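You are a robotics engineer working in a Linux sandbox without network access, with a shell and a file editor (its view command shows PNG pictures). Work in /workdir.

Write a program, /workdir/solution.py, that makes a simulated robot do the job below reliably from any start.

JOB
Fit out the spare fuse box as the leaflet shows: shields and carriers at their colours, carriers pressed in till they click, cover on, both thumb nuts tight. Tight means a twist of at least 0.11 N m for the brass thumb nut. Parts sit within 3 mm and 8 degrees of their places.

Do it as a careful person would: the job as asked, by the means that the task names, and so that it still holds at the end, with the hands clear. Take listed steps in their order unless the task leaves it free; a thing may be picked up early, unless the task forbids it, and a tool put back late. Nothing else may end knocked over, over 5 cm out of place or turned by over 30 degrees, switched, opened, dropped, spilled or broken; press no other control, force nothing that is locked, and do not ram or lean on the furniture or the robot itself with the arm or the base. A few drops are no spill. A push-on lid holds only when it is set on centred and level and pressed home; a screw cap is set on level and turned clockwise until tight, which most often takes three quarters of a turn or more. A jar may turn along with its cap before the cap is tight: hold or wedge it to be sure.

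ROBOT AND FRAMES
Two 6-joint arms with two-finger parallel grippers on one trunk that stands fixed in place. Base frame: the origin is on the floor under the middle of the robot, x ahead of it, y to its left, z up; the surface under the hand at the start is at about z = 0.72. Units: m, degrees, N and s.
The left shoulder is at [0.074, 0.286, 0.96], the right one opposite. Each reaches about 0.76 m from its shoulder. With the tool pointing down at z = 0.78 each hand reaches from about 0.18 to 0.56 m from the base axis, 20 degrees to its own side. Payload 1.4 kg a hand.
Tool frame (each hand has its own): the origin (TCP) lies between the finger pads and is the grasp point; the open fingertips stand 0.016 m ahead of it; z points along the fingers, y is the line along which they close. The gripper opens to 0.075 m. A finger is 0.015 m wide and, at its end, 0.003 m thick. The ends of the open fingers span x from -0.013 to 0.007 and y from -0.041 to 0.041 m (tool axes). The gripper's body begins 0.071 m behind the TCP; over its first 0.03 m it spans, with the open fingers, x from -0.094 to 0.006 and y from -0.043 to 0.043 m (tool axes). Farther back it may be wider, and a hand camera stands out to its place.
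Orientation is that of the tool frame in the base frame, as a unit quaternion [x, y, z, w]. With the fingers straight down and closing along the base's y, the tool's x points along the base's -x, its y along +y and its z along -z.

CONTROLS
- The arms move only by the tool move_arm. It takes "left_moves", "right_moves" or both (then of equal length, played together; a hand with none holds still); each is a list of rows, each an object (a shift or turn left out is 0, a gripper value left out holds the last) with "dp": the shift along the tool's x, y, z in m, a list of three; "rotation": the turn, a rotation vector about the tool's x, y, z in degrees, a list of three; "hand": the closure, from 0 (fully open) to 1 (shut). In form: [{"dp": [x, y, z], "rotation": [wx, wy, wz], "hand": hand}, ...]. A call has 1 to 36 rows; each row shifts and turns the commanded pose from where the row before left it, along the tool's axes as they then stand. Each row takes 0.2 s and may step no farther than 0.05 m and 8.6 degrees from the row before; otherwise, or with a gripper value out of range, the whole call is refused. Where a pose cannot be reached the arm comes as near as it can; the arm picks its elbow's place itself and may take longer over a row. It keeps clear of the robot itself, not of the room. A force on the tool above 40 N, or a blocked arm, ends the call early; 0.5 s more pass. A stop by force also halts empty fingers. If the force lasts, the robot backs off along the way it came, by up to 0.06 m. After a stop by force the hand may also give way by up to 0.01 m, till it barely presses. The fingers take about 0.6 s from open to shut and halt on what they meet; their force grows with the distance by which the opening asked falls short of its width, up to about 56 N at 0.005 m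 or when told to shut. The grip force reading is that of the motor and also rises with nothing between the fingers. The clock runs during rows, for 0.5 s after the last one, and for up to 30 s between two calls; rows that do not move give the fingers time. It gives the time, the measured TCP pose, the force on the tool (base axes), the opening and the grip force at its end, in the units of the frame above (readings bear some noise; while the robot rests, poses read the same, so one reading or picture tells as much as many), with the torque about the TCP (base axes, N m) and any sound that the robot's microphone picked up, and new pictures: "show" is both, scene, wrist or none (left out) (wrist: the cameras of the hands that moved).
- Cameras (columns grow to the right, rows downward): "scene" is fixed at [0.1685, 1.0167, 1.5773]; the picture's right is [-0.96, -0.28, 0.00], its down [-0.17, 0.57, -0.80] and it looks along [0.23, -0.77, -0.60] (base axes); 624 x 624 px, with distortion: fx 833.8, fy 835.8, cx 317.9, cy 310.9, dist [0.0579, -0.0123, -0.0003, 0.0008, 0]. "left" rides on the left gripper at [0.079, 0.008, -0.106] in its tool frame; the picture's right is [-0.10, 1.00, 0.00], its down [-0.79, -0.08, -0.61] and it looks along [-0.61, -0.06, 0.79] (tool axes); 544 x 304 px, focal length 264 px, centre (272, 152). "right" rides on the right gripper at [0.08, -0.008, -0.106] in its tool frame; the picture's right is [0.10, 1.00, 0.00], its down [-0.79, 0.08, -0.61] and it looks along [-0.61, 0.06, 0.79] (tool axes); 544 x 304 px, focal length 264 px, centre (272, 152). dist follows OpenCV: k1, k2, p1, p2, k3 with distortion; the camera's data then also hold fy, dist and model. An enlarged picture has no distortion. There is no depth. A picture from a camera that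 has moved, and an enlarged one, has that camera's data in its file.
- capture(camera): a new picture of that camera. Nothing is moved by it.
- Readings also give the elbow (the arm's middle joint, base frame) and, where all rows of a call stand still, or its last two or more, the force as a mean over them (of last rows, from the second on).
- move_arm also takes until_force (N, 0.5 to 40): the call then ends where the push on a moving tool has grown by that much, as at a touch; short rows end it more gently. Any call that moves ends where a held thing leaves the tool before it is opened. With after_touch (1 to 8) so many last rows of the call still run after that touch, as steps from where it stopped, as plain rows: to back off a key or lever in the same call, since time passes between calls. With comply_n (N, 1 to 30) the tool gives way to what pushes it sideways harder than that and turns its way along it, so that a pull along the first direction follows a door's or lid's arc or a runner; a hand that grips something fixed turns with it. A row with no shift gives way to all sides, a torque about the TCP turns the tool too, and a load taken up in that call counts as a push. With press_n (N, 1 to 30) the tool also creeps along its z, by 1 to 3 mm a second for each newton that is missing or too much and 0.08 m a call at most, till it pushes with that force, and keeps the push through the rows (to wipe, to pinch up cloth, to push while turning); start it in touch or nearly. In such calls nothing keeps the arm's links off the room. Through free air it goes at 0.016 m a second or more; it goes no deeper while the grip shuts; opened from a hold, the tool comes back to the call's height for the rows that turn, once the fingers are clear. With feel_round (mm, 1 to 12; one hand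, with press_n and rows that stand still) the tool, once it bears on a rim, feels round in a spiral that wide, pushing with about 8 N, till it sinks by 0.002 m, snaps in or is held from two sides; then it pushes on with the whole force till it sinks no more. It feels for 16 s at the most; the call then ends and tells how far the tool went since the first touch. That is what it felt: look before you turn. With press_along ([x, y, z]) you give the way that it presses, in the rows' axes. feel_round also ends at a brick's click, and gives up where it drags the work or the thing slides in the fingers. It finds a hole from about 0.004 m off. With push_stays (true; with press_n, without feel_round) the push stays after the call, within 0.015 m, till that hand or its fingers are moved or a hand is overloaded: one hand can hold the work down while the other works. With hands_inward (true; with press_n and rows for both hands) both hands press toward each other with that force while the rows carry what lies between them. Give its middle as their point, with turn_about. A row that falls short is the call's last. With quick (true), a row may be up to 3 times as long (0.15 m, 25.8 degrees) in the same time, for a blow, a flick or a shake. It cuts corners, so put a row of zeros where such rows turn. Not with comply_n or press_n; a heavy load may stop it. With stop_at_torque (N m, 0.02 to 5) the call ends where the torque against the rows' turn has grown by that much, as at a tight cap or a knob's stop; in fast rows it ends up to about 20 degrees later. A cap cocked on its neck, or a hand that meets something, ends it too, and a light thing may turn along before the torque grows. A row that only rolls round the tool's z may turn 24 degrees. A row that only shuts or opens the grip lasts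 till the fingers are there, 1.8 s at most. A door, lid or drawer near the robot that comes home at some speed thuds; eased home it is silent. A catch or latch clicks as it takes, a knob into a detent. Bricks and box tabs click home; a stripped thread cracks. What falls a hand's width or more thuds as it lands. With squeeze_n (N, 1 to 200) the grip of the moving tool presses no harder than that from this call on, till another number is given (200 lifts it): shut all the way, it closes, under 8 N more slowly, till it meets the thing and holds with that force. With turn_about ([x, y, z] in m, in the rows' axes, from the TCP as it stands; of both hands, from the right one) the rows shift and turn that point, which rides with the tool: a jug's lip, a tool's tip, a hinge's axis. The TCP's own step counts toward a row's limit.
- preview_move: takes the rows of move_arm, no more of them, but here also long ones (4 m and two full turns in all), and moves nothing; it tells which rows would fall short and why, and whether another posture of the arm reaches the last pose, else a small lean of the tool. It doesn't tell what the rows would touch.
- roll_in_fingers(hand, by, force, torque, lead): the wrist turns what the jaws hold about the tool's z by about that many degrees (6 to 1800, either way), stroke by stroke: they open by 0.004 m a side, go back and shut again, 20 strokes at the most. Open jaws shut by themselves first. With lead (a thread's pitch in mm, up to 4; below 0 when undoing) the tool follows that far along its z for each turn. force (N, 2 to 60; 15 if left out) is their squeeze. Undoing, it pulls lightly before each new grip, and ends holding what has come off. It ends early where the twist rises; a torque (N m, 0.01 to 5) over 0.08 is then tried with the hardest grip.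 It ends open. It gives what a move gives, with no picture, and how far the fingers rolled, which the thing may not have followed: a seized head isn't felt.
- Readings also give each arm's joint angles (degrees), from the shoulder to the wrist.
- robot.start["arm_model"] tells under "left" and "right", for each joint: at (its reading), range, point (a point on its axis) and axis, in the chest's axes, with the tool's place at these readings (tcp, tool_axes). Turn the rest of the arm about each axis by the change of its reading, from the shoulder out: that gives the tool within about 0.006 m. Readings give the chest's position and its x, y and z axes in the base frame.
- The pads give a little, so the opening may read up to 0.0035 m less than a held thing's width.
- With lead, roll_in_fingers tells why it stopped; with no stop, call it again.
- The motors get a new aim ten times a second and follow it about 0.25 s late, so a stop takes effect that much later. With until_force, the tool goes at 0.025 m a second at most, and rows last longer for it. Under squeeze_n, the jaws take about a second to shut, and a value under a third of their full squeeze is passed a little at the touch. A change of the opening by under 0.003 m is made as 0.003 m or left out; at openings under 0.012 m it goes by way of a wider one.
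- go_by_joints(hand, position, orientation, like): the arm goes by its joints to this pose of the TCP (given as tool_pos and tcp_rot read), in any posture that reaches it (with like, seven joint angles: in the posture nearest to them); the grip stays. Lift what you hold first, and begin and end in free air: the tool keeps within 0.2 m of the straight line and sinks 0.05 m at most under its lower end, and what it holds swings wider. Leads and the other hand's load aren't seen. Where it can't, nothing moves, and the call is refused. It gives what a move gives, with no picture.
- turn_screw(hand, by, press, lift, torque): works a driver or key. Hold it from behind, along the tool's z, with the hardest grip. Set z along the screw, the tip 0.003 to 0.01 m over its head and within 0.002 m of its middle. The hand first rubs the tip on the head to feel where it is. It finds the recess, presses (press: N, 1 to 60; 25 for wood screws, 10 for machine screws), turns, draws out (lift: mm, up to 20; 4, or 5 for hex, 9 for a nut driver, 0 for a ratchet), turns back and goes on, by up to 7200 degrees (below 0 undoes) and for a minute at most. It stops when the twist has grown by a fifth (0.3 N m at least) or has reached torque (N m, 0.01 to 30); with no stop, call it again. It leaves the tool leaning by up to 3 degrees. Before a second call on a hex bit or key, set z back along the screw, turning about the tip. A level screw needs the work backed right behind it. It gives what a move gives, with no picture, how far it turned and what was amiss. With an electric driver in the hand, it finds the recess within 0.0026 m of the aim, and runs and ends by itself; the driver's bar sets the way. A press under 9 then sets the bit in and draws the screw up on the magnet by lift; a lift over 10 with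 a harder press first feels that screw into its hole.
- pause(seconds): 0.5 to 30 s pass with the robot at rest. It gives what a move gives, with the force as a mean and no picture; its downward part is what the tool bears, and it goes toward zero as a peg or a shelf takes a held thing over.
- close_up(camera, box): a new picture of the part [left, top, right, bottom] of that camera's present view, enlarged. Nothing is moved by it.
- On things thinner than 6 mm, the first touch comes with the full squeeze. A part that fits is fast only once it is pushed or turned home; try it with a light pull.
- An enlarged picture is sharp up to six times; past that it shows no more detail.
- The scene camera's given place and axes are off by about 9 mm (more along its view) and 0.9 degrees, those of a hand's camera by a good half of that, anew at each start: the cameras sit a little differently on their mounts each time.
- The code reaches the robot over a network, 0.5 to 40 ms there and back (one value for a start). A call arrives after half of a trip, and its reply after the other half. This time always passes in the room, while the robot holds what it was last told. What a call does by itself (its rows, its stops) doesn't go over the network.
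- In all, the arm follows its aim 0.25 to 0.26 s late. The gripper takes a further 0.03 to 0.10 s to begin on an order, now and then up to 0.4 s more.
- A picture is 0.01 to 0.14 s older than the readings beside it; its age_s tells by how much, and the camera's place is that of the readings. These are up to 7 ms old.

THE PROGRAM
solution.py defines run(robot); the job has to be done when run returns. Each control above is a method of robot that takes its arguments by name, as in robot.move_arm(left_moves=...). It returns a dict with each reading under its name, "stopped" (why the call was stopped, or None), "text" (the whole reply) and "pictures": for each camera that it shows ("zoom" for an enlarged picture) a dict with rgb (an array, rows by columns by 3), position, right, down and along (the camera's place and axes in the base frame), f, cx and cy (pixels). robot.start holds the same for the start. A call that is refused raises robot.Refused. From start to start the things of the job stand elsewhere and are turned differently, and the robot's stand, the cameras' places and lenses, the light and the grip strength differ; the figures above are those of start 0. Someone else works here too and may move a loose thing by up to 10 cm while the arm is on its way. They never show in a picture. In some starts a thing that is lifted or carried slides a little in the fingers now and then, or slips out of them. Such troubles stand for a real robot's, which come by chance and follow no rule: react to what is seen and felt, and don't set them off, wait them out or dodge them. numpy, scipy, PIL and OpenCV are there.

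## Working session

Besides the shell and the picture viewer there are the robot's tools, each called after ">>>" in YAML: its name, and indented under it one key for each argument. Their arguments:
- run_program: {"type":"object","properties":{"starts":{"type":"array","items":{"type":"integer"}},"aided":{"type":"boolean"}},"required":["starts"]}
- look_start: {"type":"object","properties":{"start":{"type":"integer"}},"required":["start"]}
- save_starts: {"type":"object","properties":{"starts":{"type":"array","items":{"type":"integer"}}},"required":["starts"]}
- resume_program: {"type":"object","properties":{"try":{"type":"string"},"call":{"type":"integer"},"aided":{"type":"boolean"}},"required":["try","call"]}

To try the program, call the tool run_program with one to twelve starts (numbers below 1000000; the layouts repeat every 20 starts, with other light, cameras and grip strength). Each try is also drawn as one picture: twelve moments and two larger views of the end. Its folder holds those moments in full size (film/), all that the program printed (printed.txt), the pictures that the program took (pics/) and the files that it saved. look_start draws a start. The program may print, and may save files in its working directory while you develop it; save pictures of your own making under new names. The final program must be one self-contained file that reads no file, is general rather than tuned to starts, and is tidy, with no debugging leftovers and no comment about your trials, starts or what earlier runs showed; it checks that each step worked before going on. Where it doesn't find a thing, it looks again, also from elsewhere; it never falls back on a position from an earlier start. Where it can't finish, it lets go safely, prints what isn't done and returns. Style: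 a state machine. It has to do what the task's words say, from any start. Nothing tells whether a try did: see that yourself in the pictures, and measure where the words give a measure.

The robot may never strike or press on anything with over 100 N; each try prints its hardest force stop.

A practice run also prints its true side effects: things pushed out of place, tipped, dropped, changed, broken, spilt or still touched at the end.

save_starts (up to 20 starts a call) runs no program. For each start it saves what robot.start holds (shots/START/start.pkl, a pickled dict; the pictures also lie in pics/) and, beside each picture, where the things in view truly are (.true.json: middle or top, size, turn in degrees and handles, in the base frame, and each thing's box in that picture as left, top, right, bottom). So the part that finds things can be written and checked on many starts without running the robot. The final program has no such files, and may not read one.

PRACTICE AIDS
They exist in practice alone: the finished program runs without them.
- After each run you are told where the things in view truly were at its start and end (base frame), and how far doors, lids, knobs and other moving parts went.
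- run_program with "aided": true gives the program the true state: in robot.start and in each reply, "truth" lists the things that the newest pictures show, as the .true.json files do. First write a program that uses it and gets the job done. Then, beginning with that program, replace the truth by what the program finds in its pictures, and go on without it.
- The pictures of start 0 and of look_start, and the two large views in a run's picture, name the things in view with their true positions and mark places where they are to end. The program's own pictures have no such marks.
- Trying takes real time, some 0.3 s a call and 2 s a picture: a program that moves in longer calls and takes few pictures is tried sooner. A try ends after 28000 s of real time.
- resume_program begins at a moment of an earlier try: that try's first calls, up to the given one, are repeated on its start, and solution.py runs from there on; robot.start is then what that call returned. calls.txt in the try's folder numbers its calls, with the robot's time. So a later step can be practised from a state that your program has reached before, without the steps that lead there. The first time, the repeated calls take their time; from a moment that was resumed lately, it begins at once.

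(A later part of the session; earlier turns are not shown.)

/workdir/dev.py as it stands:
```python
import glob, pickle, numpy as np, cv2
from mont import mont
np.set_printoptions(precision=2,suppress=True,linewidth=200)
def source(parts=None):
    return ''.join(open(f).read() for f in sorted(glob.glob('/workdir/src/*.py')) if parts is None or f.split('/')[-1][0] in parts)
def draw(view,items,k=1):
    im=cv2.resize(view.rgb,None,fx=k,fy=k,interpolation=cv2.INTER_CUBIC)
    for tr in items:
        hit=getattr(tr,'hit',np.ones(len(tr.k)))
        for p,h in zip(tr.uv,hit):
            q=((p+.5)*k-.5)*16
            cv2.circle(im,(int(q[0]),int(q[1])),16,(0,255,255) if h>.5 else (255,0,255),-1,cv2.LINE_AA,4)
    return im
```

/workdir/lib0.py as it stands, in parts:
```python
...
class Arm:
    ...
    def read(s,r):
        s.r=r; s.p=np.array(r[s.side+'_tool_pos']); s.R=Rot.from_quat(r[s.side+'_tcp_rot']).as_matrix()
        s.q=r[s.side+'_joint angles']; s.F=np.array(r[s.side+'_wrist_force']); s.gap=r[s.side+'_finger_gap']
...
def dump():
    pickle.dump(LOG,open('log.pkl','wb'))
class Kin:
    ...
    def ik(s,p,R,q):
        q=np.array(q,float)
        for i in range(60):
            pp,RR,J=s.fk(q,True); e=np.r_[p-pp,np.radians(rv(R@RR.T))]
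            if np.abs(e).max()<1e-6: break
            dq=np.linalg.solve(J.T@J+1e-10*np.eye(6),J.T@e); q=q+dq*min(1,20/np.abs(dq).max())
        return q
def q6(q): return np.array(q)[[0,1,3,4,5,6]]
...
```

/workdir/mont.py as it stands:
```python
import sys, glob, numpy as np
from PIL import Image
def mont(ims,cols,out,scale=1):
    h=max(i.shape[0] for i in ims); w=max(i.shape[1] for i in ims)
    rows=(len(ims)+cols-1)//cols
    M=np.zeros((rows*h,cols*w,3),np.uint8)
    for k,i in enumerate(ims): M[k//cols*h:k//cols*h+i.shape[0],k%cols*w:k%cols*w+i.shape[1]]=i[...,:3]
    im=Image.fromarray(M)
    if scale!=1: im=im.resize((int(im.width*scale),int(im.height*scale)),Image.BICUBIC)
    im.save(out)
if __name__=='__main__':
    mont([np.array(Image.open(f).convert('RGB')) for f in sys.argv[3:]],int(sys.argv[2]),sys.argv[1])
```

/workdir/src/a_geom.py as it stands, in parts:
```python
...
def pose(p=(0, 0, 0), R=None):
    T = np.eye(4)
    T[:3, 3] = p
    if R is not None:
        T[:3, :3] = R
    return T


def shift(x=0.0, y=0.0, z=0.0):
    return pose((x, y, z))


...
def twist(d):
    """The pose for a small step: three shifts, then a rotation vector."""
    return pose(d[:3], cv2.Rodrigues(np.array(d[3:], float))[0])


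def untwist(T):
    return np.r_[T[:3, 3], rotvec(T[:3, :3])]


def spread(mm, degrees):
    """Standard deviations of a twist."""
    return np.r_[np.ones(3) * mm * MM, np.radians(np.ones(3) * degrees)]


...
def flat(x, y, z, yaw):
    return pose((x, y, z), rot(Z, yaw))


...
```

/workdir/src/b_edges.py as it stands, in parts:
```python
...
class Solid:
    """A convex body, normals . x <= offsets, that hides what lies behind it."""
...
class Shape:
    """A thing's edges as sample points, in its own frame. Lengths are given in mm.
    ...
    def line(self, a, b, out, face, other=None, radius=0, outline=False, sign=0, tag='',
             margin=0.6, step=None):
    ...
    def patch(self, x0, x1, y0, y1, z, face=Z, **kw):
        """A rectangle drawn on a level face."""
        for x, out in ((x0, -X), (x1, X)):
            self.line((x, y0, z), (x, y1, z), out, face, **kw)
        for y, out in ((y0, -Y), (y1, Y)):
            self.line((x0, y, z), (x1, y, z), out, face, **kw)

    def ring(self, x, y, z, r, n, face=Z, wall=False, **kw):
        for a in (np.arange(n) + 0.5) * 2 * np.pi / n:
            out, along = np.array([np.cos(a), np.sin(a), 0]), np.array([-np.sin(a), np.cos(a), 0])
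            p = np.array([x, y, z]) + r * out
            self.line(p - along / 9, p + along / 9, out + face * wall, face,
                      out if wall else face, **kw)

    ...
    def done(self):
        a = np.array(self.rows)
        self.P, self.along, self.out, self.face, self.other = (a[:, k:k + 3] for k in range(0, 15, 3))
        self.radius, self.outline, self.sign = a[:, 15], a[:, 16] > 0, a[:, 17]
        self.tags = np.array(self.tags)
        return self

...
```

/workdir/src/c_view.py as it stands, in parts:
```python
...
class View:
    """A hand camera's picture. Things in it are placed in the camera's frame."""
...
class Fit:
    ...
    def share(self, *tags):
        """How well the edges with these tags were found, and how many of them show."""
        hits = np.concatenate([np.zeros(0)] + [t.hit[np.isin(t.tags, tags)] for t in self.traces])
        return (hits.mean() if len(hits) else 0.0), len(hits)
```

```bash
cd /workdir; cat > src/d_shapes.py <<'E'
# ---------------------------------------------------------------- the kit

PITCH = 32.0            # between the base's ways, mm
STUD = 106.0            # from the middle of the ways to each stud, mm
PLATE = 0.020           # top of the base's plate over the table, m


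def way_y(way):
    """Ways count from the main switch."""
    return (way - 2.5) * PITCH


def base_shape():
    """Origin on the plate amid the ways; x away from the labels, y away from the switch."""
    s = Shape(3.5)
    for way in range(6):
        y = way_y(way)
        s.patch(-51.95, -39.75, y - 11.1, y + 11.1, 0.2, sign=-1, step=2, tag='label')
    s.box((-54.8, -173.3, -6), (54.8, 124.5, 0.2), outline=False, without=((2, -1),), solid=False,
          tag='plate')
    s.patch(-27.45, 27.45, -95.45, 95.45, 4, tag='frame', step=5)
    s.patch(-24.6, 24.6, -92.55, 92.55, 4, tag='frame', step=5)
    for k in range(5):
        y = (k - 2) * PITCH
        for side in (-1, 1):
            s.line((-24.6, y + side * 3.5, 4), (24.6, y + side * 3.5, 4), side * Y, Z, tag='frame')
        s.solids.append(Solid.box(np.array([-24.5, y - 3.3, 0]) * MM, np.array([24.5, y + 3.3, 3.7]) * MM))
    for side in (-1, 1):
        s.patch(side * 14.05 - 2.1, side * 14.05 + 2.1, -85.8, 85.8, 0.2, tag='bus')
        s.rod(0, side * STUD, 1, 41, 2.85, step=2, tag='stud')
        s.ring(0, side * STUD, 50, 2, 10, tag='tip', margin=0)
        s.solids.append(Solid.box(np.array([-1.9, side * STUD - 1.9, 0]) * MM,
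                                  np.array([1.9, side * STUD + 1.9, 49]) * MM))
    s.solids.append(Solid.box(np.array([-41, -168, 0]) * MM, np.array([41, -124, 26]) * MM))
    return s.done()


BASE = base_shape()
E
cat > kin1.py <<'E'
from dev import *
exec(source('abcd'))
from lib0 import Kin, q6
def cam(p): return pose(p['position'],Rotation.from_matrix(np.c_[p['right'],p['down'],p['along']]).as_matrix())
import sys
OUT={}
for st in (0,2,7):
    LOG=pickle.load(open(f'runs/008_start{st}/log.pkl','rb')); S=LOG[0]['start']
    b=[t for t in S['truth'] if 'base' in t['name']][0]; B=flat(*b['centre'][:2],.74,b['yaw']+90)@shift(0,.0245,0)
    ims=[]
    for side in ('left','right'):
        K=Kin(S,side); corr=np.eye(4); D=[]
        for l in LOG[1:]:
            if l['tag']!='k' or l['side']!=side: continue
            v=View(l['pic']); W=cam(l['pic']); best=None
            for c in ([corr] if D else [])+[np.eye(4)]+[twist(np.random.randn(6)*spread(4,2)) for i in range(6)]:
                G=inv(W@c)@B; F=Fit([v],BASE,G,spread(20,5),reach=6,search=20); F=Fit([v],BASE,F.T,spread(20,5),reach=2)
                if best is None or F.share('label')[0]>best.share('label')[0]: best=F
                if best.share('label')[0]>.7: break
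            F=best; E=inv(W)@B@inv(F.T)
            ok=F.share('label')[0]>.55
            if ok:
                corr=E; D.append(dict(q=K.ik(l['p'],l['R'],q6(l['q'])),W=W,T=F.T,cov=F.cov,tool=pose(l['p'],l['R']),qc=l['qc']))
            if st==0: print(side,ok,'%.2f %.2f'%(F.score,F.share('label')[0]),q6(l['q']),untwist(E)/spread(1,1),np.sqrt(np.diag(F.cov))/spread(1,1))
            ims.append(draw(v,F.traces))
        OUT[st,side]=(K,B,D); print(st,side,len(D))
    if st==0: mont(ims[::3][:12],3,'v/a.png')
pickle.dump(OUT,open('kin.pkl','wb'))
E
time python3 kin1.py; python3 - <<'E'
from dev import *
L=pickle.load(open('runs/008_start0/log.pkl','rb'))
mont([np.vstack([np.hstack([l['pic']['rgb'] for l in L if l['tag'] in tags and l['side']==s]) for s in ('left','right') ]) for tags in (('f0','f1'),)]+[L[-1]['pic']['rgb']],1,'v/b.png')
E
```

```text
left True 0.76 0.74 [ 43.8   1.2 125.5  29.5 104.4  39.1] [8.43 1.08 1.54 3.42 0.91 0.07] [0.33 0.14 0.25 0.12 0.12 0.14]
left True 0.77 0.81 [ 46.9  29.   95.6  35.7 105.6  41.3] [8.48 2.34 2.35 3.51 1.34 0.28] [0.14 0.06 0.13 0.09 0.1  0.09]
left True 0.78 0.84 [ 39.   31.3  88.6  46.4 100.4  44.5] [5.32 5.01 2.37 3.29 1.69 0.18] [0.12 0.06 0.15 0.11 0.11 0.08]
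left True 0.73 0.78 [ 41.7  30.8  85.1  58.7 104.   36.3] [ 4.61  3.65  2.35  3.61  1.4  -0.31] [0.17 0.08 0.2  0.12 0.14 0.09]
left True 0.75 0.84 [29.1 32.2 86.3 52.  90.1 30.5] [ 3.69  6.58 -0.39  3.34  1.3  -0.95] [0.14 0.1  0.22 0.13 0.13 0.07]
left True 0.74 0.71 [ 22.1  32.1  73.5  65.8  73.1 -77.2] [-4.12 -6.31 -3.06 -0.63 -0.95 -3.85] [0.06 0.36 0.38 0.13 0.19 0.04]
left True 0.79 0.84 [ 39.   44.8  65.2  60.5  87.1 -48.2] [-1.52 -7.78 -5.81  1.11 -1.34 -3.11] [0.05 0.18 0.28 0.14 0.21 0.04]
left True 0.77 0.83 [ 37.2  44.4  65.2  64.6  89.6 -45.9] [ 0.5  -6.43 -3.95  1.33 -1.78 -3.17] [0.06 0.17 0.26 0.12 0.16 0.04]
left True 0.77 0.80 [ 30.9  51.7  46.1  79.4  81.5 -48.5] [ 0.03 -3.84 -6.26  1.24 -0.92 -3.42] [0.05 0.22 0.31 0.12 0.18 0.04]
left True 0.75 0.76 [ 31.8  50.2  62.1  66.1  86.1 -44.5] [ 1.52 -6.74 -5.26  1.21 -1.22 -3.41] [0.05 0.17 0.2  0.1  0.14 0.04]
left True 0.80 0.83 [30.6 55.4 46.4 82.6 90.6 92.6] [-6.28  9.7   7.04  1.58  3.33  0.52] [0.11 0.12 0.43 0.24 0.26 0.09]
left True 0.71 0.74 [ 48.6  56.8  42.6  74.3 102.1  96.7] [-1.12  3.3  10.83  0.91  3.43  1.59] [0.12 0.12 0.21 0.1  0.15 0.06]
left True 0.76 0.77 [ 49.6  52.5  46.3  82.  108.5  97.5] [-1.74  4.04 12.37  1.15  3.17  1.44] [0.16 0.12 0.25 0.12 0.14 0.08]
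left True 0.73 0.67 [41.4 63.5 36.6 75.3 94.5 97.3] [-2.33  6.93 10.13  0.84  3.54  1.05] [0.06 0.09 0.18 0.11 0.15 0.05]
left True 0.80 0.83 [32.9 54.7 56.8 69.6 94.3 84.7] [-3.23  8.57  6.73  1.85  3.24  0.72] [0.09 0.09 0.26 0.15 0.19 0.07]
left True 0.57 0.79 [ 25.4  27.2  95.3  44.5  82.1 -11.2] [ -0.73 -10.1    3.09   0.64  -0.44  -1.54] [0.22 0.33 0.32 0.15 0.16 0.09]
left True 0.75 0.74 [ 24.   20.8 105.7  34.5  73.9 -25.5] [ 0.54 -1.08 -4.96  2.26 -0.55 -3.14] [0.18 0.31 0.28 0.1  0.13 0.07]
left True 0.76 0.84 [44.3 47.5 51.2 73.1 94.5 -4.5] [ 3.76 -1.55 -3.93  3.25 -0.32 -1.76] [0.13 0.08 0.27 0.16 0.18 0.08]
left True 0.77 0.84 [43.2 31.  88.3 41.3 91.7  0.7] [ 5.07 -2.52 -4.7   3.57 -0.2  -1.43] [0.13 0.07 0.17 0.1  0.13 0.07]
left True 0.67 0.85 [39.5 50.1 59.8 64.6 97.8  6.6] [ 4.47  1.26 -2.29  3.29 -0.03 -1.28] [0.1  0.06 0.18 0.12 0.15 0.06]
0 left 20
right True 0.80 0.86 [36.8 47.8 68.5 54.6 96.9 31.7] [ 1.84 -5.42 -4.23 -3.19 -0.15 -1.97] [0.09 0.05 0.12 0.09 0.11 0.06]
right True 0.79 0.79 [ 61.6  27.   89.4  52.1 116.2  59.1] [ 3.59 -9.01 -4.95 -3.66  0.34 -1.47] [0.28 0.08 0.19 0.11 0.11 0.13]
right True 0.80 0.77 [ 64.2  23.5  84.3  73.3 117.4  74.3] [  3.84 -10.71  -5.61  -3.96   0.64  -0.65] [0.35 0.09 0.26 0.14 0.14 0.17]
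right True 0.79 0.81 [ 58.8  26.3  84.8  55.4 113.1  63.5] [ 3.37 -9.46 -6.36 -3.81  0.65 -1.26] [0.27 0.08 0.22 0.12 0.12 0.13]
right True 0.79 0.83 [ 50.3  31.6  84.6  56.2 113.1  55.1] [ 2.48 -7.78 -5.49 -3.75  0.32 -1.16] [0.18 0.06 0.16 0.11 0.11 0.1 ]
right True 0.81 0.85 [ 38.6  48.4  62.8  62.2  90.3 -50.1] [ 2.25  6.82 -2.62  0.3  -0.97 -2.93] [0.05 0.15 0.29 0.14 0.21 0.05]
right True 0.82 0.84 [ 42.5  51.8  52.   65.6  88.1 -54.7] [ 0.27  6.1  -3.    0.63 -0.84 -2.59] [0.11 0.18 0.5  0.24 0.25 0.1 ]
right True 0.77 0.78 [ 17.4  41.5  77.1  61.2  74.9 -80.3] [-0.82  5.52 -3.08  1.15 -0.17 -2.34] [0.08 0.22 0.2  0.08 0.15 0.04]
right True 0.81 0.84 [ 38.1  45.   68.7  52.5  78.2 -55.5] [ 0.55  5.58 -2.34  0.58 -0.46 -2.93] [0.11 0.21 0.4  0.19 0.22 0.09]
right True 0.80 0.83 [ 31.2  53.   59.5  67.6  83.7 -58.6] [ 0.51  6.1  -2.49  0.43 -0.7  -2.7 ] [0.05 0.13 0.19 0.09 0.13 0.04]
right True 0.70 0.78 [ 37.5  53.1  54.6  70.4  93.1 103.3] [-21.64  12.55  12.51  -3.04   2.06  -0.04] [0.11 0.14 0.31 0.18 0.2  0.08]
right True 0.71 0.86 [ 35.3  44.9  68.5  69.4 102.4 108.2] [-19.77  10.09  13.88  -2.72   2.27   0.13] [0.23 0.23 0.56 0.3  0.25 0.14]
right True 0.76 0.86 [ 31.3  58.3  43.6  82.4  91.6 106.2] [-17.43  12.61  13.18  -3.03   2.42   0.03] [0.1  0.17 0.43 0.27 0.24 0.08]
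right True 0.74 0.86 [ 44.7  44.5  64.9  75.1 111.7  92.6] [-26.26   0.36  12.14  -3.21   1.57   0.16] [0.21 0.1  0.26 0.16 0.15 0.13]
right True 0.68 0.87 [26.7 43.9 68.4 69.7 94.  97.8] [-18.65  11.61  13.19  -3.5    1.83  -0.22] [0.3  0.22 0.93 0.45 0.34 0.17]
right True 0.58 0.57 [ 29.9  28.7  85.7  59.3  96.  -19.8] [20.62 20.82 11.53 -1.59 -1.3  -2.7 ] [0.15 0.2  0.34 0.15 0.21 0.08]
right True 0.74 0.84 [ 36.8  17.8 112.6  22.5  87.1 -11.4] [19.42 12.01 18.25 -1.56 -0.77 -3.17] [0.32 0.3  0.41 0.15 0.16 0.13]
right True 0.71 0.85 [35.7 42.9 68.4 59.8 88.6 -0.4] [27.74 12.97 13.16 -2.17 -0.61 -2.95] [0.19 0.14 0.37 0.18 0.21 0.11]
right True 0.65 0.74 [ 23.9  20.4  94.9  51.6  78.2 -17.8] [21.98 12.38 16.96 -1.35 -0.61 -3.09] [0.22 0.32 0.45 0.16 0.19 0.1 ]
right True 0.73 0.86 [36.6 42.7 73.1 52.  89.3  4.2] [26.98 10.68 12.52 -2.28 -0.76 -2.72] [0.17 0.11 0.29 0.16 0.17 0.11]
0 right 20
2 left 20
2 right 20
7 left 20
7 right 20
real	0m15.215s
user	0m15.411s
sys	0m0.579s
```

View /workdir/v/b.png

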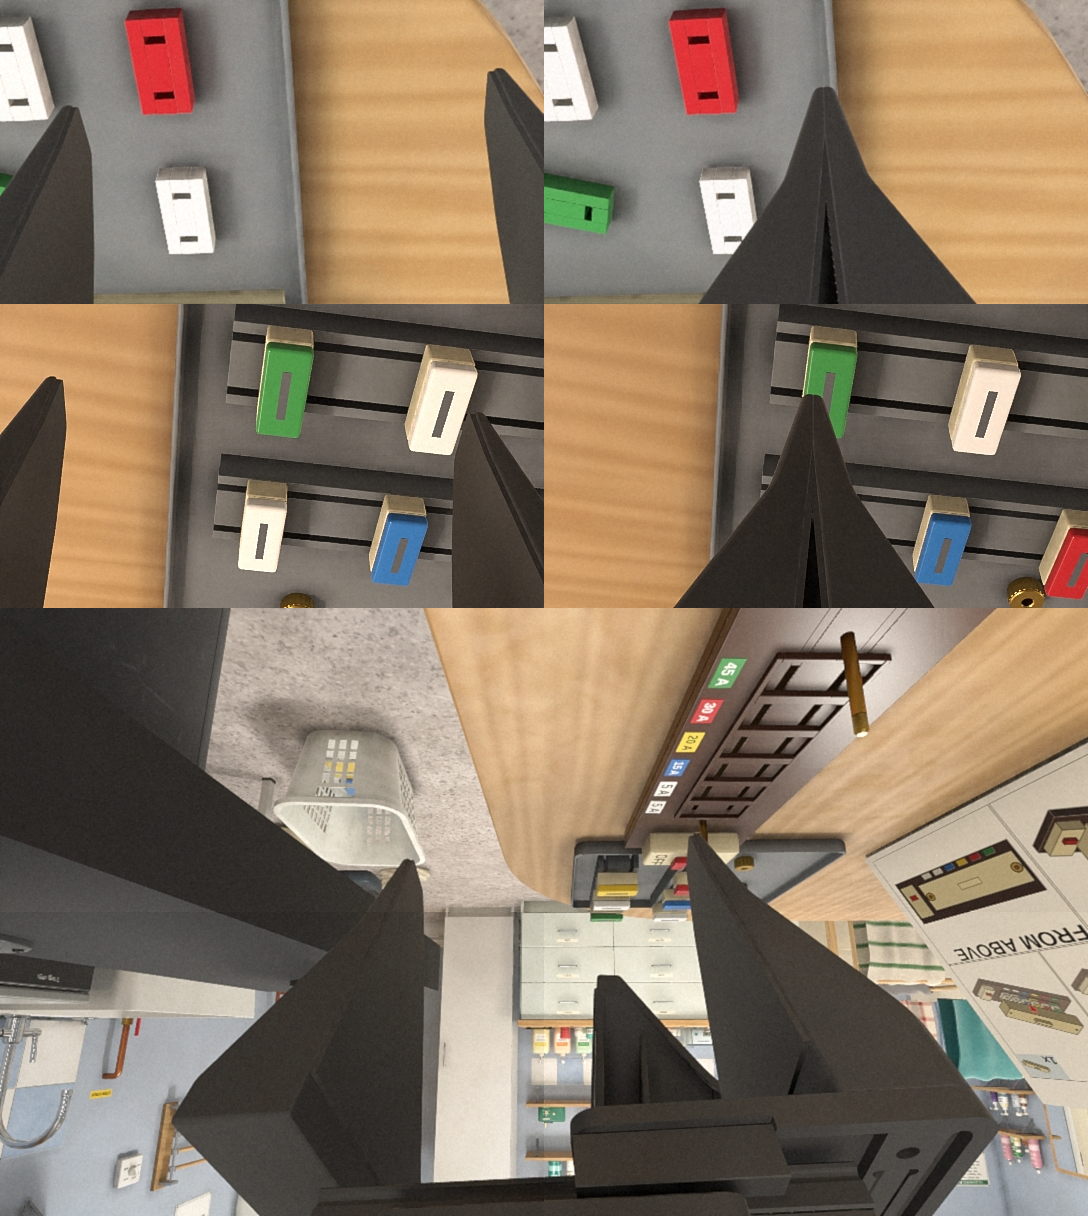

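```bash
cd /workdir; python3 - <<'E'
s=open('kin1.py').read()
s=s.replace("            F=best;","            best=max([best]+[Fit([v],BASE,best.T@shift(0,k*.032,0),spread(20,5),reach=2) for k in (-1,1)],key=lambda F:F.score)\n            F=best;").replace("if st==0: print","if 0: print")
open('kin1.py','w').write(s)
E
python3 kin1.py; cat > kin2.py <<'E'
from dev import *
exec(source('abcd'))
from scipy.optimize import least_squares
OUT=pickle.load(open('kin.pkl','rb'))
def grav(K,q):
    p,R,J=K.fk(q,True); axs=J[3:].T*180/np.pi
    # torque of a point mass at the hand, and at the wrist, about each joint
    c=p+R@[-.044,0,-.12]; Jc=J[:3]+np.cross(J[3:].T,c-p).T
    return Jc[2]*180/np.pi
for mode in ('o','oc','ocg','ocb','ocgb'):
  print('mode',mode)
  for (st,side),(K,B,D) in OUT.items():
    mount=inv(K_:=pose(*K.fk(D[0]['q'])))@D[0]['W']
    G=np.array([grav(K,d['q']) for d in D]); Sg=np.array([np.tanh((d['qc']-d['q'])/.3) for d in D])
    def res(x,raw=False):
        r=[]
        for d,g,sg in zip(D,G,Sg):
            q=d['q']+x[:6]-x[15:21]*g*('g' in mode)-x[21:27]*sg*('b' in mode)
            tool0=pose(*K.fk(d['q'])); C=pose(*K.fk(q))@inv(tool0)@d['W']@twist(x[6:12]*spread(1,1)*('c' in mode))
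            Bt=B@flat(x[12]*MM,x[13]*MM,0,x[14]); E=inv(tool0)@d['W']@twist(x[6:12]*spread(1,1)*('c' in mode))
            e=untwist(E@inv(C)@Bt@inv(d['T'])@inv(E))/spread(1,1)
            r.append(e if raw else e/[.5,.5,.5,.15,.15,.15])
        if raw: return np.array(r)
        return np.r_[np.ravel(r),x[:6]/3,x[6:9]/4,x[9:12]/.5,x[12:15]/.5,x[15:21]/10,x[21:27]/1]
    s=least_squares(res,np.zeros(27),loss='soft_l1'); x=s.x
    print(st,side[0],'rms',np.sqrt((res(x,True)**2).mean(0)),'off',x[:6],'cam',x[6:12] if 'c' in mode else '', 'g' if 'g' in mode else '',x[15:21] if 'g' in mode else '','b' if 'b' in mode else '',x[21:] if 'b' in mode else '')
E
time python3 kin2.py
```

```text
0 left 20
0 right 20
2 left 20
2 right 20
7 left 20
7 right 20
mode o
0 l rms [1.15 1.9  2.22 0.19 0.51 0.3 ] off [-0.81  0.25  0.33  2.73 -1.08  0.91] cam     
0 r rms [2.78 1.41 1.03 0.25 0.91 0.23] off [ 1.03 -1.35  1.46 -1.82  2.27 -1.54] cam     
2 l rms [1.72 1.34 1.22 0.36 0.57 0.22] off [-0.01  0.37  1.08 -0.89  0.36 -3.06] cam     
2 r rms [1.44 0.81 1.26 0.51 0.33 0.16] off [ 0.2   0.6   0.79 -3.82  0.29 -2.16] cam     
7 l rms [6.35 7.43 1.89 0.14 0.36 0.14] off [-0.44  0.34  0.77 -5.39 -1.08 -2.13] cam     
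7 r rms [4.83 3.39 1.55 0.27 0.26 0.24] off [ 0.58  1.49 -2.05 -1.57 -0.35 -0.09] cam     
mode oc
0 l rms [0.77 1.1  2.24 0.19 0.53 0.29] off [-0.99  0.27  0.62  2.33 -1.15  1.67] cam [-2.45  1.67 -0.46  0.15  0.13  0.22]    
0 r rms [1.1  0.85 1.07 0.15 0.21 0.21] off [ 1.15 -0.69  1.71 -2.39  2.32 -1.31] cam [-0.01  0.42 -6.   -1.02 -0.03 -0.07]    
2 l rms [0.72 1.16 0.65 0.24 0.13 0.22] off [-0.02  0.02  0.31  0.49 -0.02 -3.14] cam [-0.32 -5.38  4.73 -0.66  0.21  0.21]    
2 r rms [1.08 0.86 0.85 0.19 0.14 0.17] off [ 0.35 -0.34  0.6  -3.09  0.63 -1.88] cam [-1.12 -4.58  5.93  0.5   0.32  0.21]    
7 l rms [0.87 1.42 1.24 0.15 0.27 0.15] off [ 0.02  0.04  0.65 -4.84 -1.18 -1.98] cam [ 7.23  2.53  8.52 -0.27  0.18  0.05]    
7 r rms [1.12 1.54 1.72 0.27 0.23 0.24] off [ 0.78  0.23  0.3  -2.6  -0.36  0.33] cam [-0.61  4.17  5.17 -0.14 -0.14 -0.11]    
mode ocg
0 l rms [0.73 1.03 2.29 0.18 0.52 0.29] off [-1.05  0.26 -2.47  2.62 -1.15  1.48] cam [-2.17  1.04  0.24  0.12  0.12  0.22] g [ 0.    0.49  9.58  3.73 -1.74 -0.01]  
0 r rms [1.06 0.83 1.06 0.13 0.21 0.21] off [ 1.12 -0.19  0.7  -2.33  2.32 -1.29] cam [-0.09  0.5  -6.01 -1.02 -0.04 -0.07] g [ 0.   -0.88  3.2  -0.81 -1.16  0.  ]  
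2 l rms [0.68 1.1  0.63 0.23 0.13 0.21] off [ 0.04 -0.56  1.07  0.68 -0.03 -3.16] cam [-0.2  -6.85  5.9  -0.7   0.22  0.22] g [-0.    0.82 -3.13  7.89  1.94  0.03]  
2 r rms [1.04 0.84 0.64 0.17 0.13 0.17] off [ 0.37 -0.87 -2.31 -2.89  0.6  -2.02] cam [-1.31 -4.96  6.75  0.41  0.32  0.22] g [ 0.    0.98 10.95 -3.56  8.02  0.01]  
7 l rms [0.97 1.35 1.1  0.15 0.26 0.15] off [ 0.07 -0.95  2.68 -5.09 -1.18 -1.91] cam [ 7.16  2.31  8.66 -0.19  0.18  0.06] g [ 0.    1.35 -5.4   2.39 -4.76  0.  ]  
7 r rms [1.09 1.47 1.62 0.29 0.21 0.24] off [ 0.73 -1.61 -1.48 -2.43 -0.36  0.3 ] cam [-0.73  2.99  6.86 -0.22 -0.16 -0.11] g [ 0.    2.86  7.96 -3.1  10.78  0.01]  
mode ocb
0 l rms [0.58 0.8  2.22 0.17 0.53 0.25] off [-1.02  0.45  0.56  2.18 -1.13  1.52] cam [-2.18  2.4  -1.46  0.15  0.11  0.17]   b [ 0.26  0.06  0.07 -0.    0.08  0.08]
0 r rms [1.08 0.61 0.93 0.13 0.21 0.19] off [ 1.08 -0.7   1.95 -2.62  2.31 -1.42] cam [ 0.05  1.1  -6.48 -1.02 -0.02 -0.06]   b [0.2  0.04 0.06 0.   0.05 0.08]
2 l rms [0.6  0.9  0.55 0.22 0.14 0.2 ] off [-0.03  0.04  0.43  0.36 -0.02 -2.93] cam [-0.52 -4.81  4.45 -0.65  0.22  0.29]   b [0.2  0.03 0.01 0.02 0.05 0.06]
2 r rms [0.84 0.66 0.86 0.18 0.14 0.14] off [ 0.42 -0.48  0.83 -3.17  0.57 -1.89] cam [-1.21 -4.73  6.    0.46  0.28  0.21]   b [0.18 0.04 0.06 0.05 0.14 0.03]
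7 l rms [0.56 1.37 1.31 0.15 0.27 0.1 ] off [ 0.01 -0.    0.46 -4.63 -1.18 -2.05] cam [ 7.03  1.38  8.89 -0.26  0.17  0.03]   b [0.14 0.02 0.   0.01 0.04 0.08]
7 r rms [1.08 1.49 1.72 0.27 0.21 0.23] off [ 0.78  0.12  0.49 -2.68 -0.37  0.23] cam [-0.5   4.25  5.52 -0.18 -0.14 -0.1 ]   b [ 0.05 -0.02  0.03 -0.08  0.12  0.12]
mode ocgb
0 l rms [0.42 0.75 2.21 0.16 0.53 0.24] off [-1.11  0.34 -4.11  2.56 -1.15  1.32] cam [-1.98  1.87 -0.95  0.16  0.1   0.18] g [-0.    0.87 15.25 -0.5  -6.04 -0.02] b [0.25 0.12 0.08 0.02 0.1  0.07]
0 r rms [1.05 0.58 0.94 0.11 0.22 0.18] off [ 1.05 -0.28  0.72 -2.55  2.31 -1.43] cam [-0.04  1.1  -6.42 -1.04 -0.02 -0.06] g [ 0.   -0.74  4.09 -0.91 -0.16 -0.  ] b [ 0.2   0.04  0.06 -0.01  0.05  0.08]
2 l rms [0.49 0.86 0.54 0.23 0.15 0.18] off [ 0.   -0.35  0.9   0.53 -0.04 -3.03] cam [-0.38 -6.09  5.51 -0.68  0.22  0.28] g [ 0.    0.56 -2.27  7.29  0.42  0.03] b [0.2  0.04 0.03 0.04 0.06 0.06]
2 r rms [0.71 0.63 0.68 0.18 0.11 0.14] off [ 0.47 -1.68 -1.37 -2.94  0.55 -1.99] cam [-1.36 -5.9   7.13  0.44  0.29  0.22] g [-0.    2.06  8.65 -1.99 -2.15  0.01] b [0.2  0.04 0.02 0.02 0.16 0.03]
7 l rms [0.56 1.23 1.09 0.16 0.25 0.11] off [ 0.06 -1.07  3.94 -5.03 -1.2  -2.01] cam [ 6.95  1.4   8.56 -0.11  0.17  0.04] g [ -0.     1.34  -9.99   2.67 -11.     0.  ] b [ 0.15 -0.01 -0.06  0.02  0.09  0.07]
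7 r rms [1.1  1.45 1.62 0.29 0.2  0.23] off [ 0.73 -1.29 -1.33 -2.47 -0.37  0.23] cam [-0.58  3.37  6.52 -0.19 -0.14 -0.1 ] g [ 0.    2.3   7.5  -4.71  4.93 -0.  ] b [ 0.04  0.01 -0.01 -0.06  0.11  0.12]
real	1m13.290s
user	1m13.308s
sys	0m0.052s
```

```bash
cd /workdir && ls -la . src runs | head -80 && cat src/a_geom.py src/b_edges.py
```

```text
.:
total 208
drwxr-xr-x  9 agent agent   4096 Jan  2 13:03 .
drwxr-xr-x 22 root  root    4096 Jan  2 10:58 ..
drwxr-xr-x  2 agent agent   4096 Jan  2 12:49 __pycache__
-rw-r--r--  1 agent agent   2717 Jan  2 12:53 ba.py
-rw-r--r--  1 agent agent    617 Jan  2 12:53 cams.pkl
-rw-r--r--  1 agent agent    632 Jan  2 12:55 dev.py
-rw-r--r--  1 agent agent   3081 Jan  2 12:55 dims.py
-rw-r--r--  1 agent agent   4193 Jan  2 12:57 dims2.py
-rw-r--r--  1 agent agent 122526 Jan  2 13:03 kin.pkl
-rw-r--r--  1 agent agent   1689 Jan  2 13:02 kin1.py
-rw-r--r--  1 agent agent   1523 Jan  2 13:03 kin2.py
-rw-r--r--  1 agent agent   4259 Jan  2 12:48 lib0.py
-rw-r--r--  1 agent agent    589 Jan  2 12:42 mont.py
drwxr-xr-x  2 agent agent   4096 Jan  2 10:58 pics
drwxr-xr-x 12 agent agent   4096 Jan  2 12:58 runs
drwxr-xr-x 22 agent agent   4096 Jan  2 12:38 shots
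-rw-r--r--  1 agent agent   1605 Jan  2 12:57 solution.py
drwxr-xr-x  2 agent agent   4096 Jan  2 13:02 src
drwxr-xr-x  3 agent agent   4096 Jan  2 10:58 start0
-rw-r--r--  1 agent agent    855 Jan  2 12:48 t.py
drwxr-xr-x  2 agent agent   4096 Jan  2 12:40 v

runs:
total 48
drwxr-xr-x 12 agent agent 4096 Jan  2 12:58 .
drwxr-xr-x  9 agent agent 4096 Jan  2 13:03 ..
drwxr-xr-x  4 agent agent 4096 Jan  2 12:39 002_start1
drwxr-xr-x  4 agent agent 4096 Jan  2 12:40 003_start1
drwxr-xr-x  4 agent agent 4096 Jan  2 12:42 004_start1
drwxr-xr-x  4 agent agent 4096 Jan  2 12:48 005_start1
drwxr-xr-x  4 agent agent 4096 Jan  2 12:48 005_start4
drwxr-xr-x  4 agent agent 4096 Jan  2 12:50 006_start14
drwxr-xr-x  4 agent agent 4096 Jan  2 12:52 007_start14
drwxr-xr-x  4 agent agent 4096 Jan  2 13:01 008_start0
drwxr-xr-x  4 agent agent 4096 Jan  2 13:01 008_start2
drwxr-xr-x  4 agent agent 4096 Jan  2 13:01 008_start7

src:
total 32
drwxr-xr-x 2 agent agent 4096 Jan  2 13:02 .
drwxr-xr-x 9 agent agent 4096 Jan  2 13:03 ..
-rw-r--r-- 1 agent agent 1565 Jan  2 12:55 a_geom.py
-rw-r--r-- 1 agent agent 4922 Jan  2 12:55 b_edges.py
-rw-r--r-- 1 agent agent 6995 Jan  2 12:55 c_view.py
-rw-r--r-- 1 agent agent 1698 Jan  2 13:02 d_shapes.py
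import cv2
import numpy as np
from scipy.spatial.transform import Rotation

MM = 0.001
X, Y, Z = np.eye(3)


# ---------------------------------------------------------------- poses (4 x 4)

def rot(axis, degrees):
    return cv2.Rodrigues(np.asarray(axis, float) * np.radians(degrees))[0]


def rotvec(R):
    return Rotation.from_matrix(R).as_rotvec()


def pose(p=(0, 0, 0), R=None):
    T = np.eye(4)
    T[:3, 3] = p
    if R is not None:
        T[:3, :3] = R
    return T


def shift(x=0.0, y=0.0, z=0.0):
    return pose((x, y, z))


def turn(axis, degrees):
    return pose(R=rot(axis, degrees))


def inv(T):
    return pose(-T[:3, :3].T @ T[:3, 3], T[:3, :3].T)


def apply(T, P):
    return np.asarray(P) @ T[:3, :3].T + T[:3, 3]


def twist(d):
    """The pose for a small step: three shifts, then a rotation vector."""
    return pose(d[:3], cv2.Rodrigues(np.array(d[3:], float))[0])


def untwist(T):
    return np.r_[T[:3, 3], rotvec(T[:3, :3])]


def spread(mm, degrees):
    """Standard deviations of a twist."""
    return np.r_[np.ones(3) * mm * MM, np.radians(np.ones(3) * degrees)]


def yaw_of(T):
    return np.degrees(np.arctan2(T[1, 0] - T[0, 1], T[0, 0] + T[1, 1]))


def tilt_of(T):
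    return np.degrees(np.arccos(np.clip(T[2, 2], -1, 1)))


def flat(x, y, z, yaw):
    return pose((x, y, z), rot(Z, yaw))


def wrap(degrees, period=360):
    return (degrees + period / 2) % period - period / 2


def unit(v):
    return v / (np.linalg.norm(v, axis=-1, keepdims=True) + 1e-12)


def dots(a, b):
    return np.einsum('ij,ij->i', a, b)


# ---------------------------------------------------------------- edge models

class Solid:
    """A convex body, normals . x <= offsets, that hides what lies behind it."""

    def __init__(self, normals, offsets):
        self.normals, self.offsets = np.array(normals, float), np.array(offsets, float)

    @staticmethod
    def box(lo, hi):
        return Solid(np.r_[np.eye(3), -np.eye(3)], np.r_[hi, np.negative(lo)])

    def moved(self, T, grow=0.0):
        normals = self.normals @ T[:3, :3].T
        return Solid(normals, self.offsets + normals @ T[:3, 3] + grow)

    def hides(self, eye, P):
        gap = self.offsets - self.normals @ eye
        rate = (P - eye) @ self.normals.T
        with np.errstate(divide='ignore', invalid='ignore'):
            at = gap / rate
        enter = np.where(rate < 0, at, 0).max(1)
        leave = np.where(rate >= 0, at, 1).min(1)
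        return np.maximum(enter, 0) < np.minimum(leave, 1)

    def depth(self, P):
        """How far points lie inside; below 0 outside."""
        return (self.offsets - P @ self.normals.T).min(-1)


class Shape:
    """A thing's edges as sample points, in its own frame. Lengths are given in mm.

    Each sample has a place, a direction, an outward side, the normals of the two faces that
    meet there, a rounding radius, and whether it is darker (-1) or brighter (1) outside.
    """

    def __init__(self, step):
        self.step, self.rows, self.tags, self.solids = step, [], [], []

    def line(self, a, b, out, face, other=None, radius=0, outline=False, sign=0, tag='',
             margin=0.6, step=None):
        a, b = np.array(a, float), np.array(b, float)
        length = np.linalg.norm(b - a)
        along, inner = (b - a) / length, max(length - 2 * margin, 0)
        n = max(1, round(inner / (step or self.step)))
        for s in (length - inner) / 2 + (np.arange(n) + 0.5) * inner / n:
            self.rows.append(np.r_[(a + s * along) * MM, along, out, face,
                                   face if other is None else other, radius * MM, outline, sign])
            self.tags.append(tag)

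    def patch(self, x0, x1, y0, y1, z, face=Z, **kw):
        """A rectangle drawn on a level face."""
        for x, out in ((x0, -X), (x1, X)):
            self.line((x, y0, z), (x, y1, z), out, face, **kw)
        for y, out in ((y0, -Y), (y1, Y)):
            self.line((x0, y, z), (x1, y, z), out, face, **kw)

    def ring(self, x, y, z, r, n, face=Z, wall=False, **kw):
        for a in (np.arange(n) + 0.5) * 2 * np.pi / n:
            out, along = np.array([np.cos(a), np.sin(a), 0]), np.array([-np.sin(a), np.cos(a), 0])
            p = np.array([x, y, z]) + r * out
            self.line(p - along / 9, p + along / 9, out + face * wall, face,
                      out if wall else face, **kw)

    def box(self, lo, hi, radius=0, outline=True, solid=True, without=(), **kw):
        """A box with rounded edges; `without` names faces whose edges are left out."""
        lo, hi = np.array(lo, float), np.array(hi, float)
        ends = {-1: lo + radius, 1: hi - radius}
        for k in range(3):
            i, j = (k + 1) % 3, (k + 2) % 3
            for si in (-1, 1):
                for sj in (-1, 1):
                    if (i, si) in without or (j, sj) in without:
                        continue
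                    a, b = ends[-1].copy(), ends[1].copy()
                    a[i] = b[i] = ends[si][i]
                    a[j] = b[j] = ends[sj][j]
                    f, g = si * np.eye(3)[i], sj * np.eye(3)[j]
                    self.line(a, b, f + g, f, g, radius, outline, **kw)
        if solid:
            inset = 0.3 + 0.35 * radius
            self.solids.append(Solid.box((lo + inset) * MM, (hi - inset) * MM))

    def rod(self, x, y, z0, z1, r, **kw):
        self.box((x - r, y - r, z0 - r), (x + r, y + r, z1 + r), r, solid=False,
                 without=((2, -1), (2, 1)), **kw)

    def done(self):
        a = np.array(self.rows)
        self.P, self.along, self.out, self.face, self.other = (a[:, k:k + 3] for k in range(0, 15, 3))
        self.radius, self.outline, self.sign = a[:, 15], a[:, 16] > 0, a[:, 17]
        self.tags = np.array(self.tags)
        return self

    def seen_from(self, eye, hiders=()):
        """The samples that show from this place, and where on their roundings they lie."""
        ray = unit(eye - self.P)
        a, b = dots(ray, self.face), dots(ray, self.other)
        shows = np.maximum(a, b) > 0.03
        shows &= ~self.outline | (np.minimum(a, b) <= 0.03)
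        k = np.flatnonzero(shows)
        side = unit(np.cross(self.along[k], ray[k]))
        side *= np.where(dots(side, self.out[k]) < 0, -1, 1)[:, None]
        P = self.P[k] + side * self.radius[k, None]
        free = np.ones(len(k), bool)
        for solid in (*self.solids, *hiders):
            free &= ~solid.hides(eye, P)
        return k[free], P[free], side[free]
```

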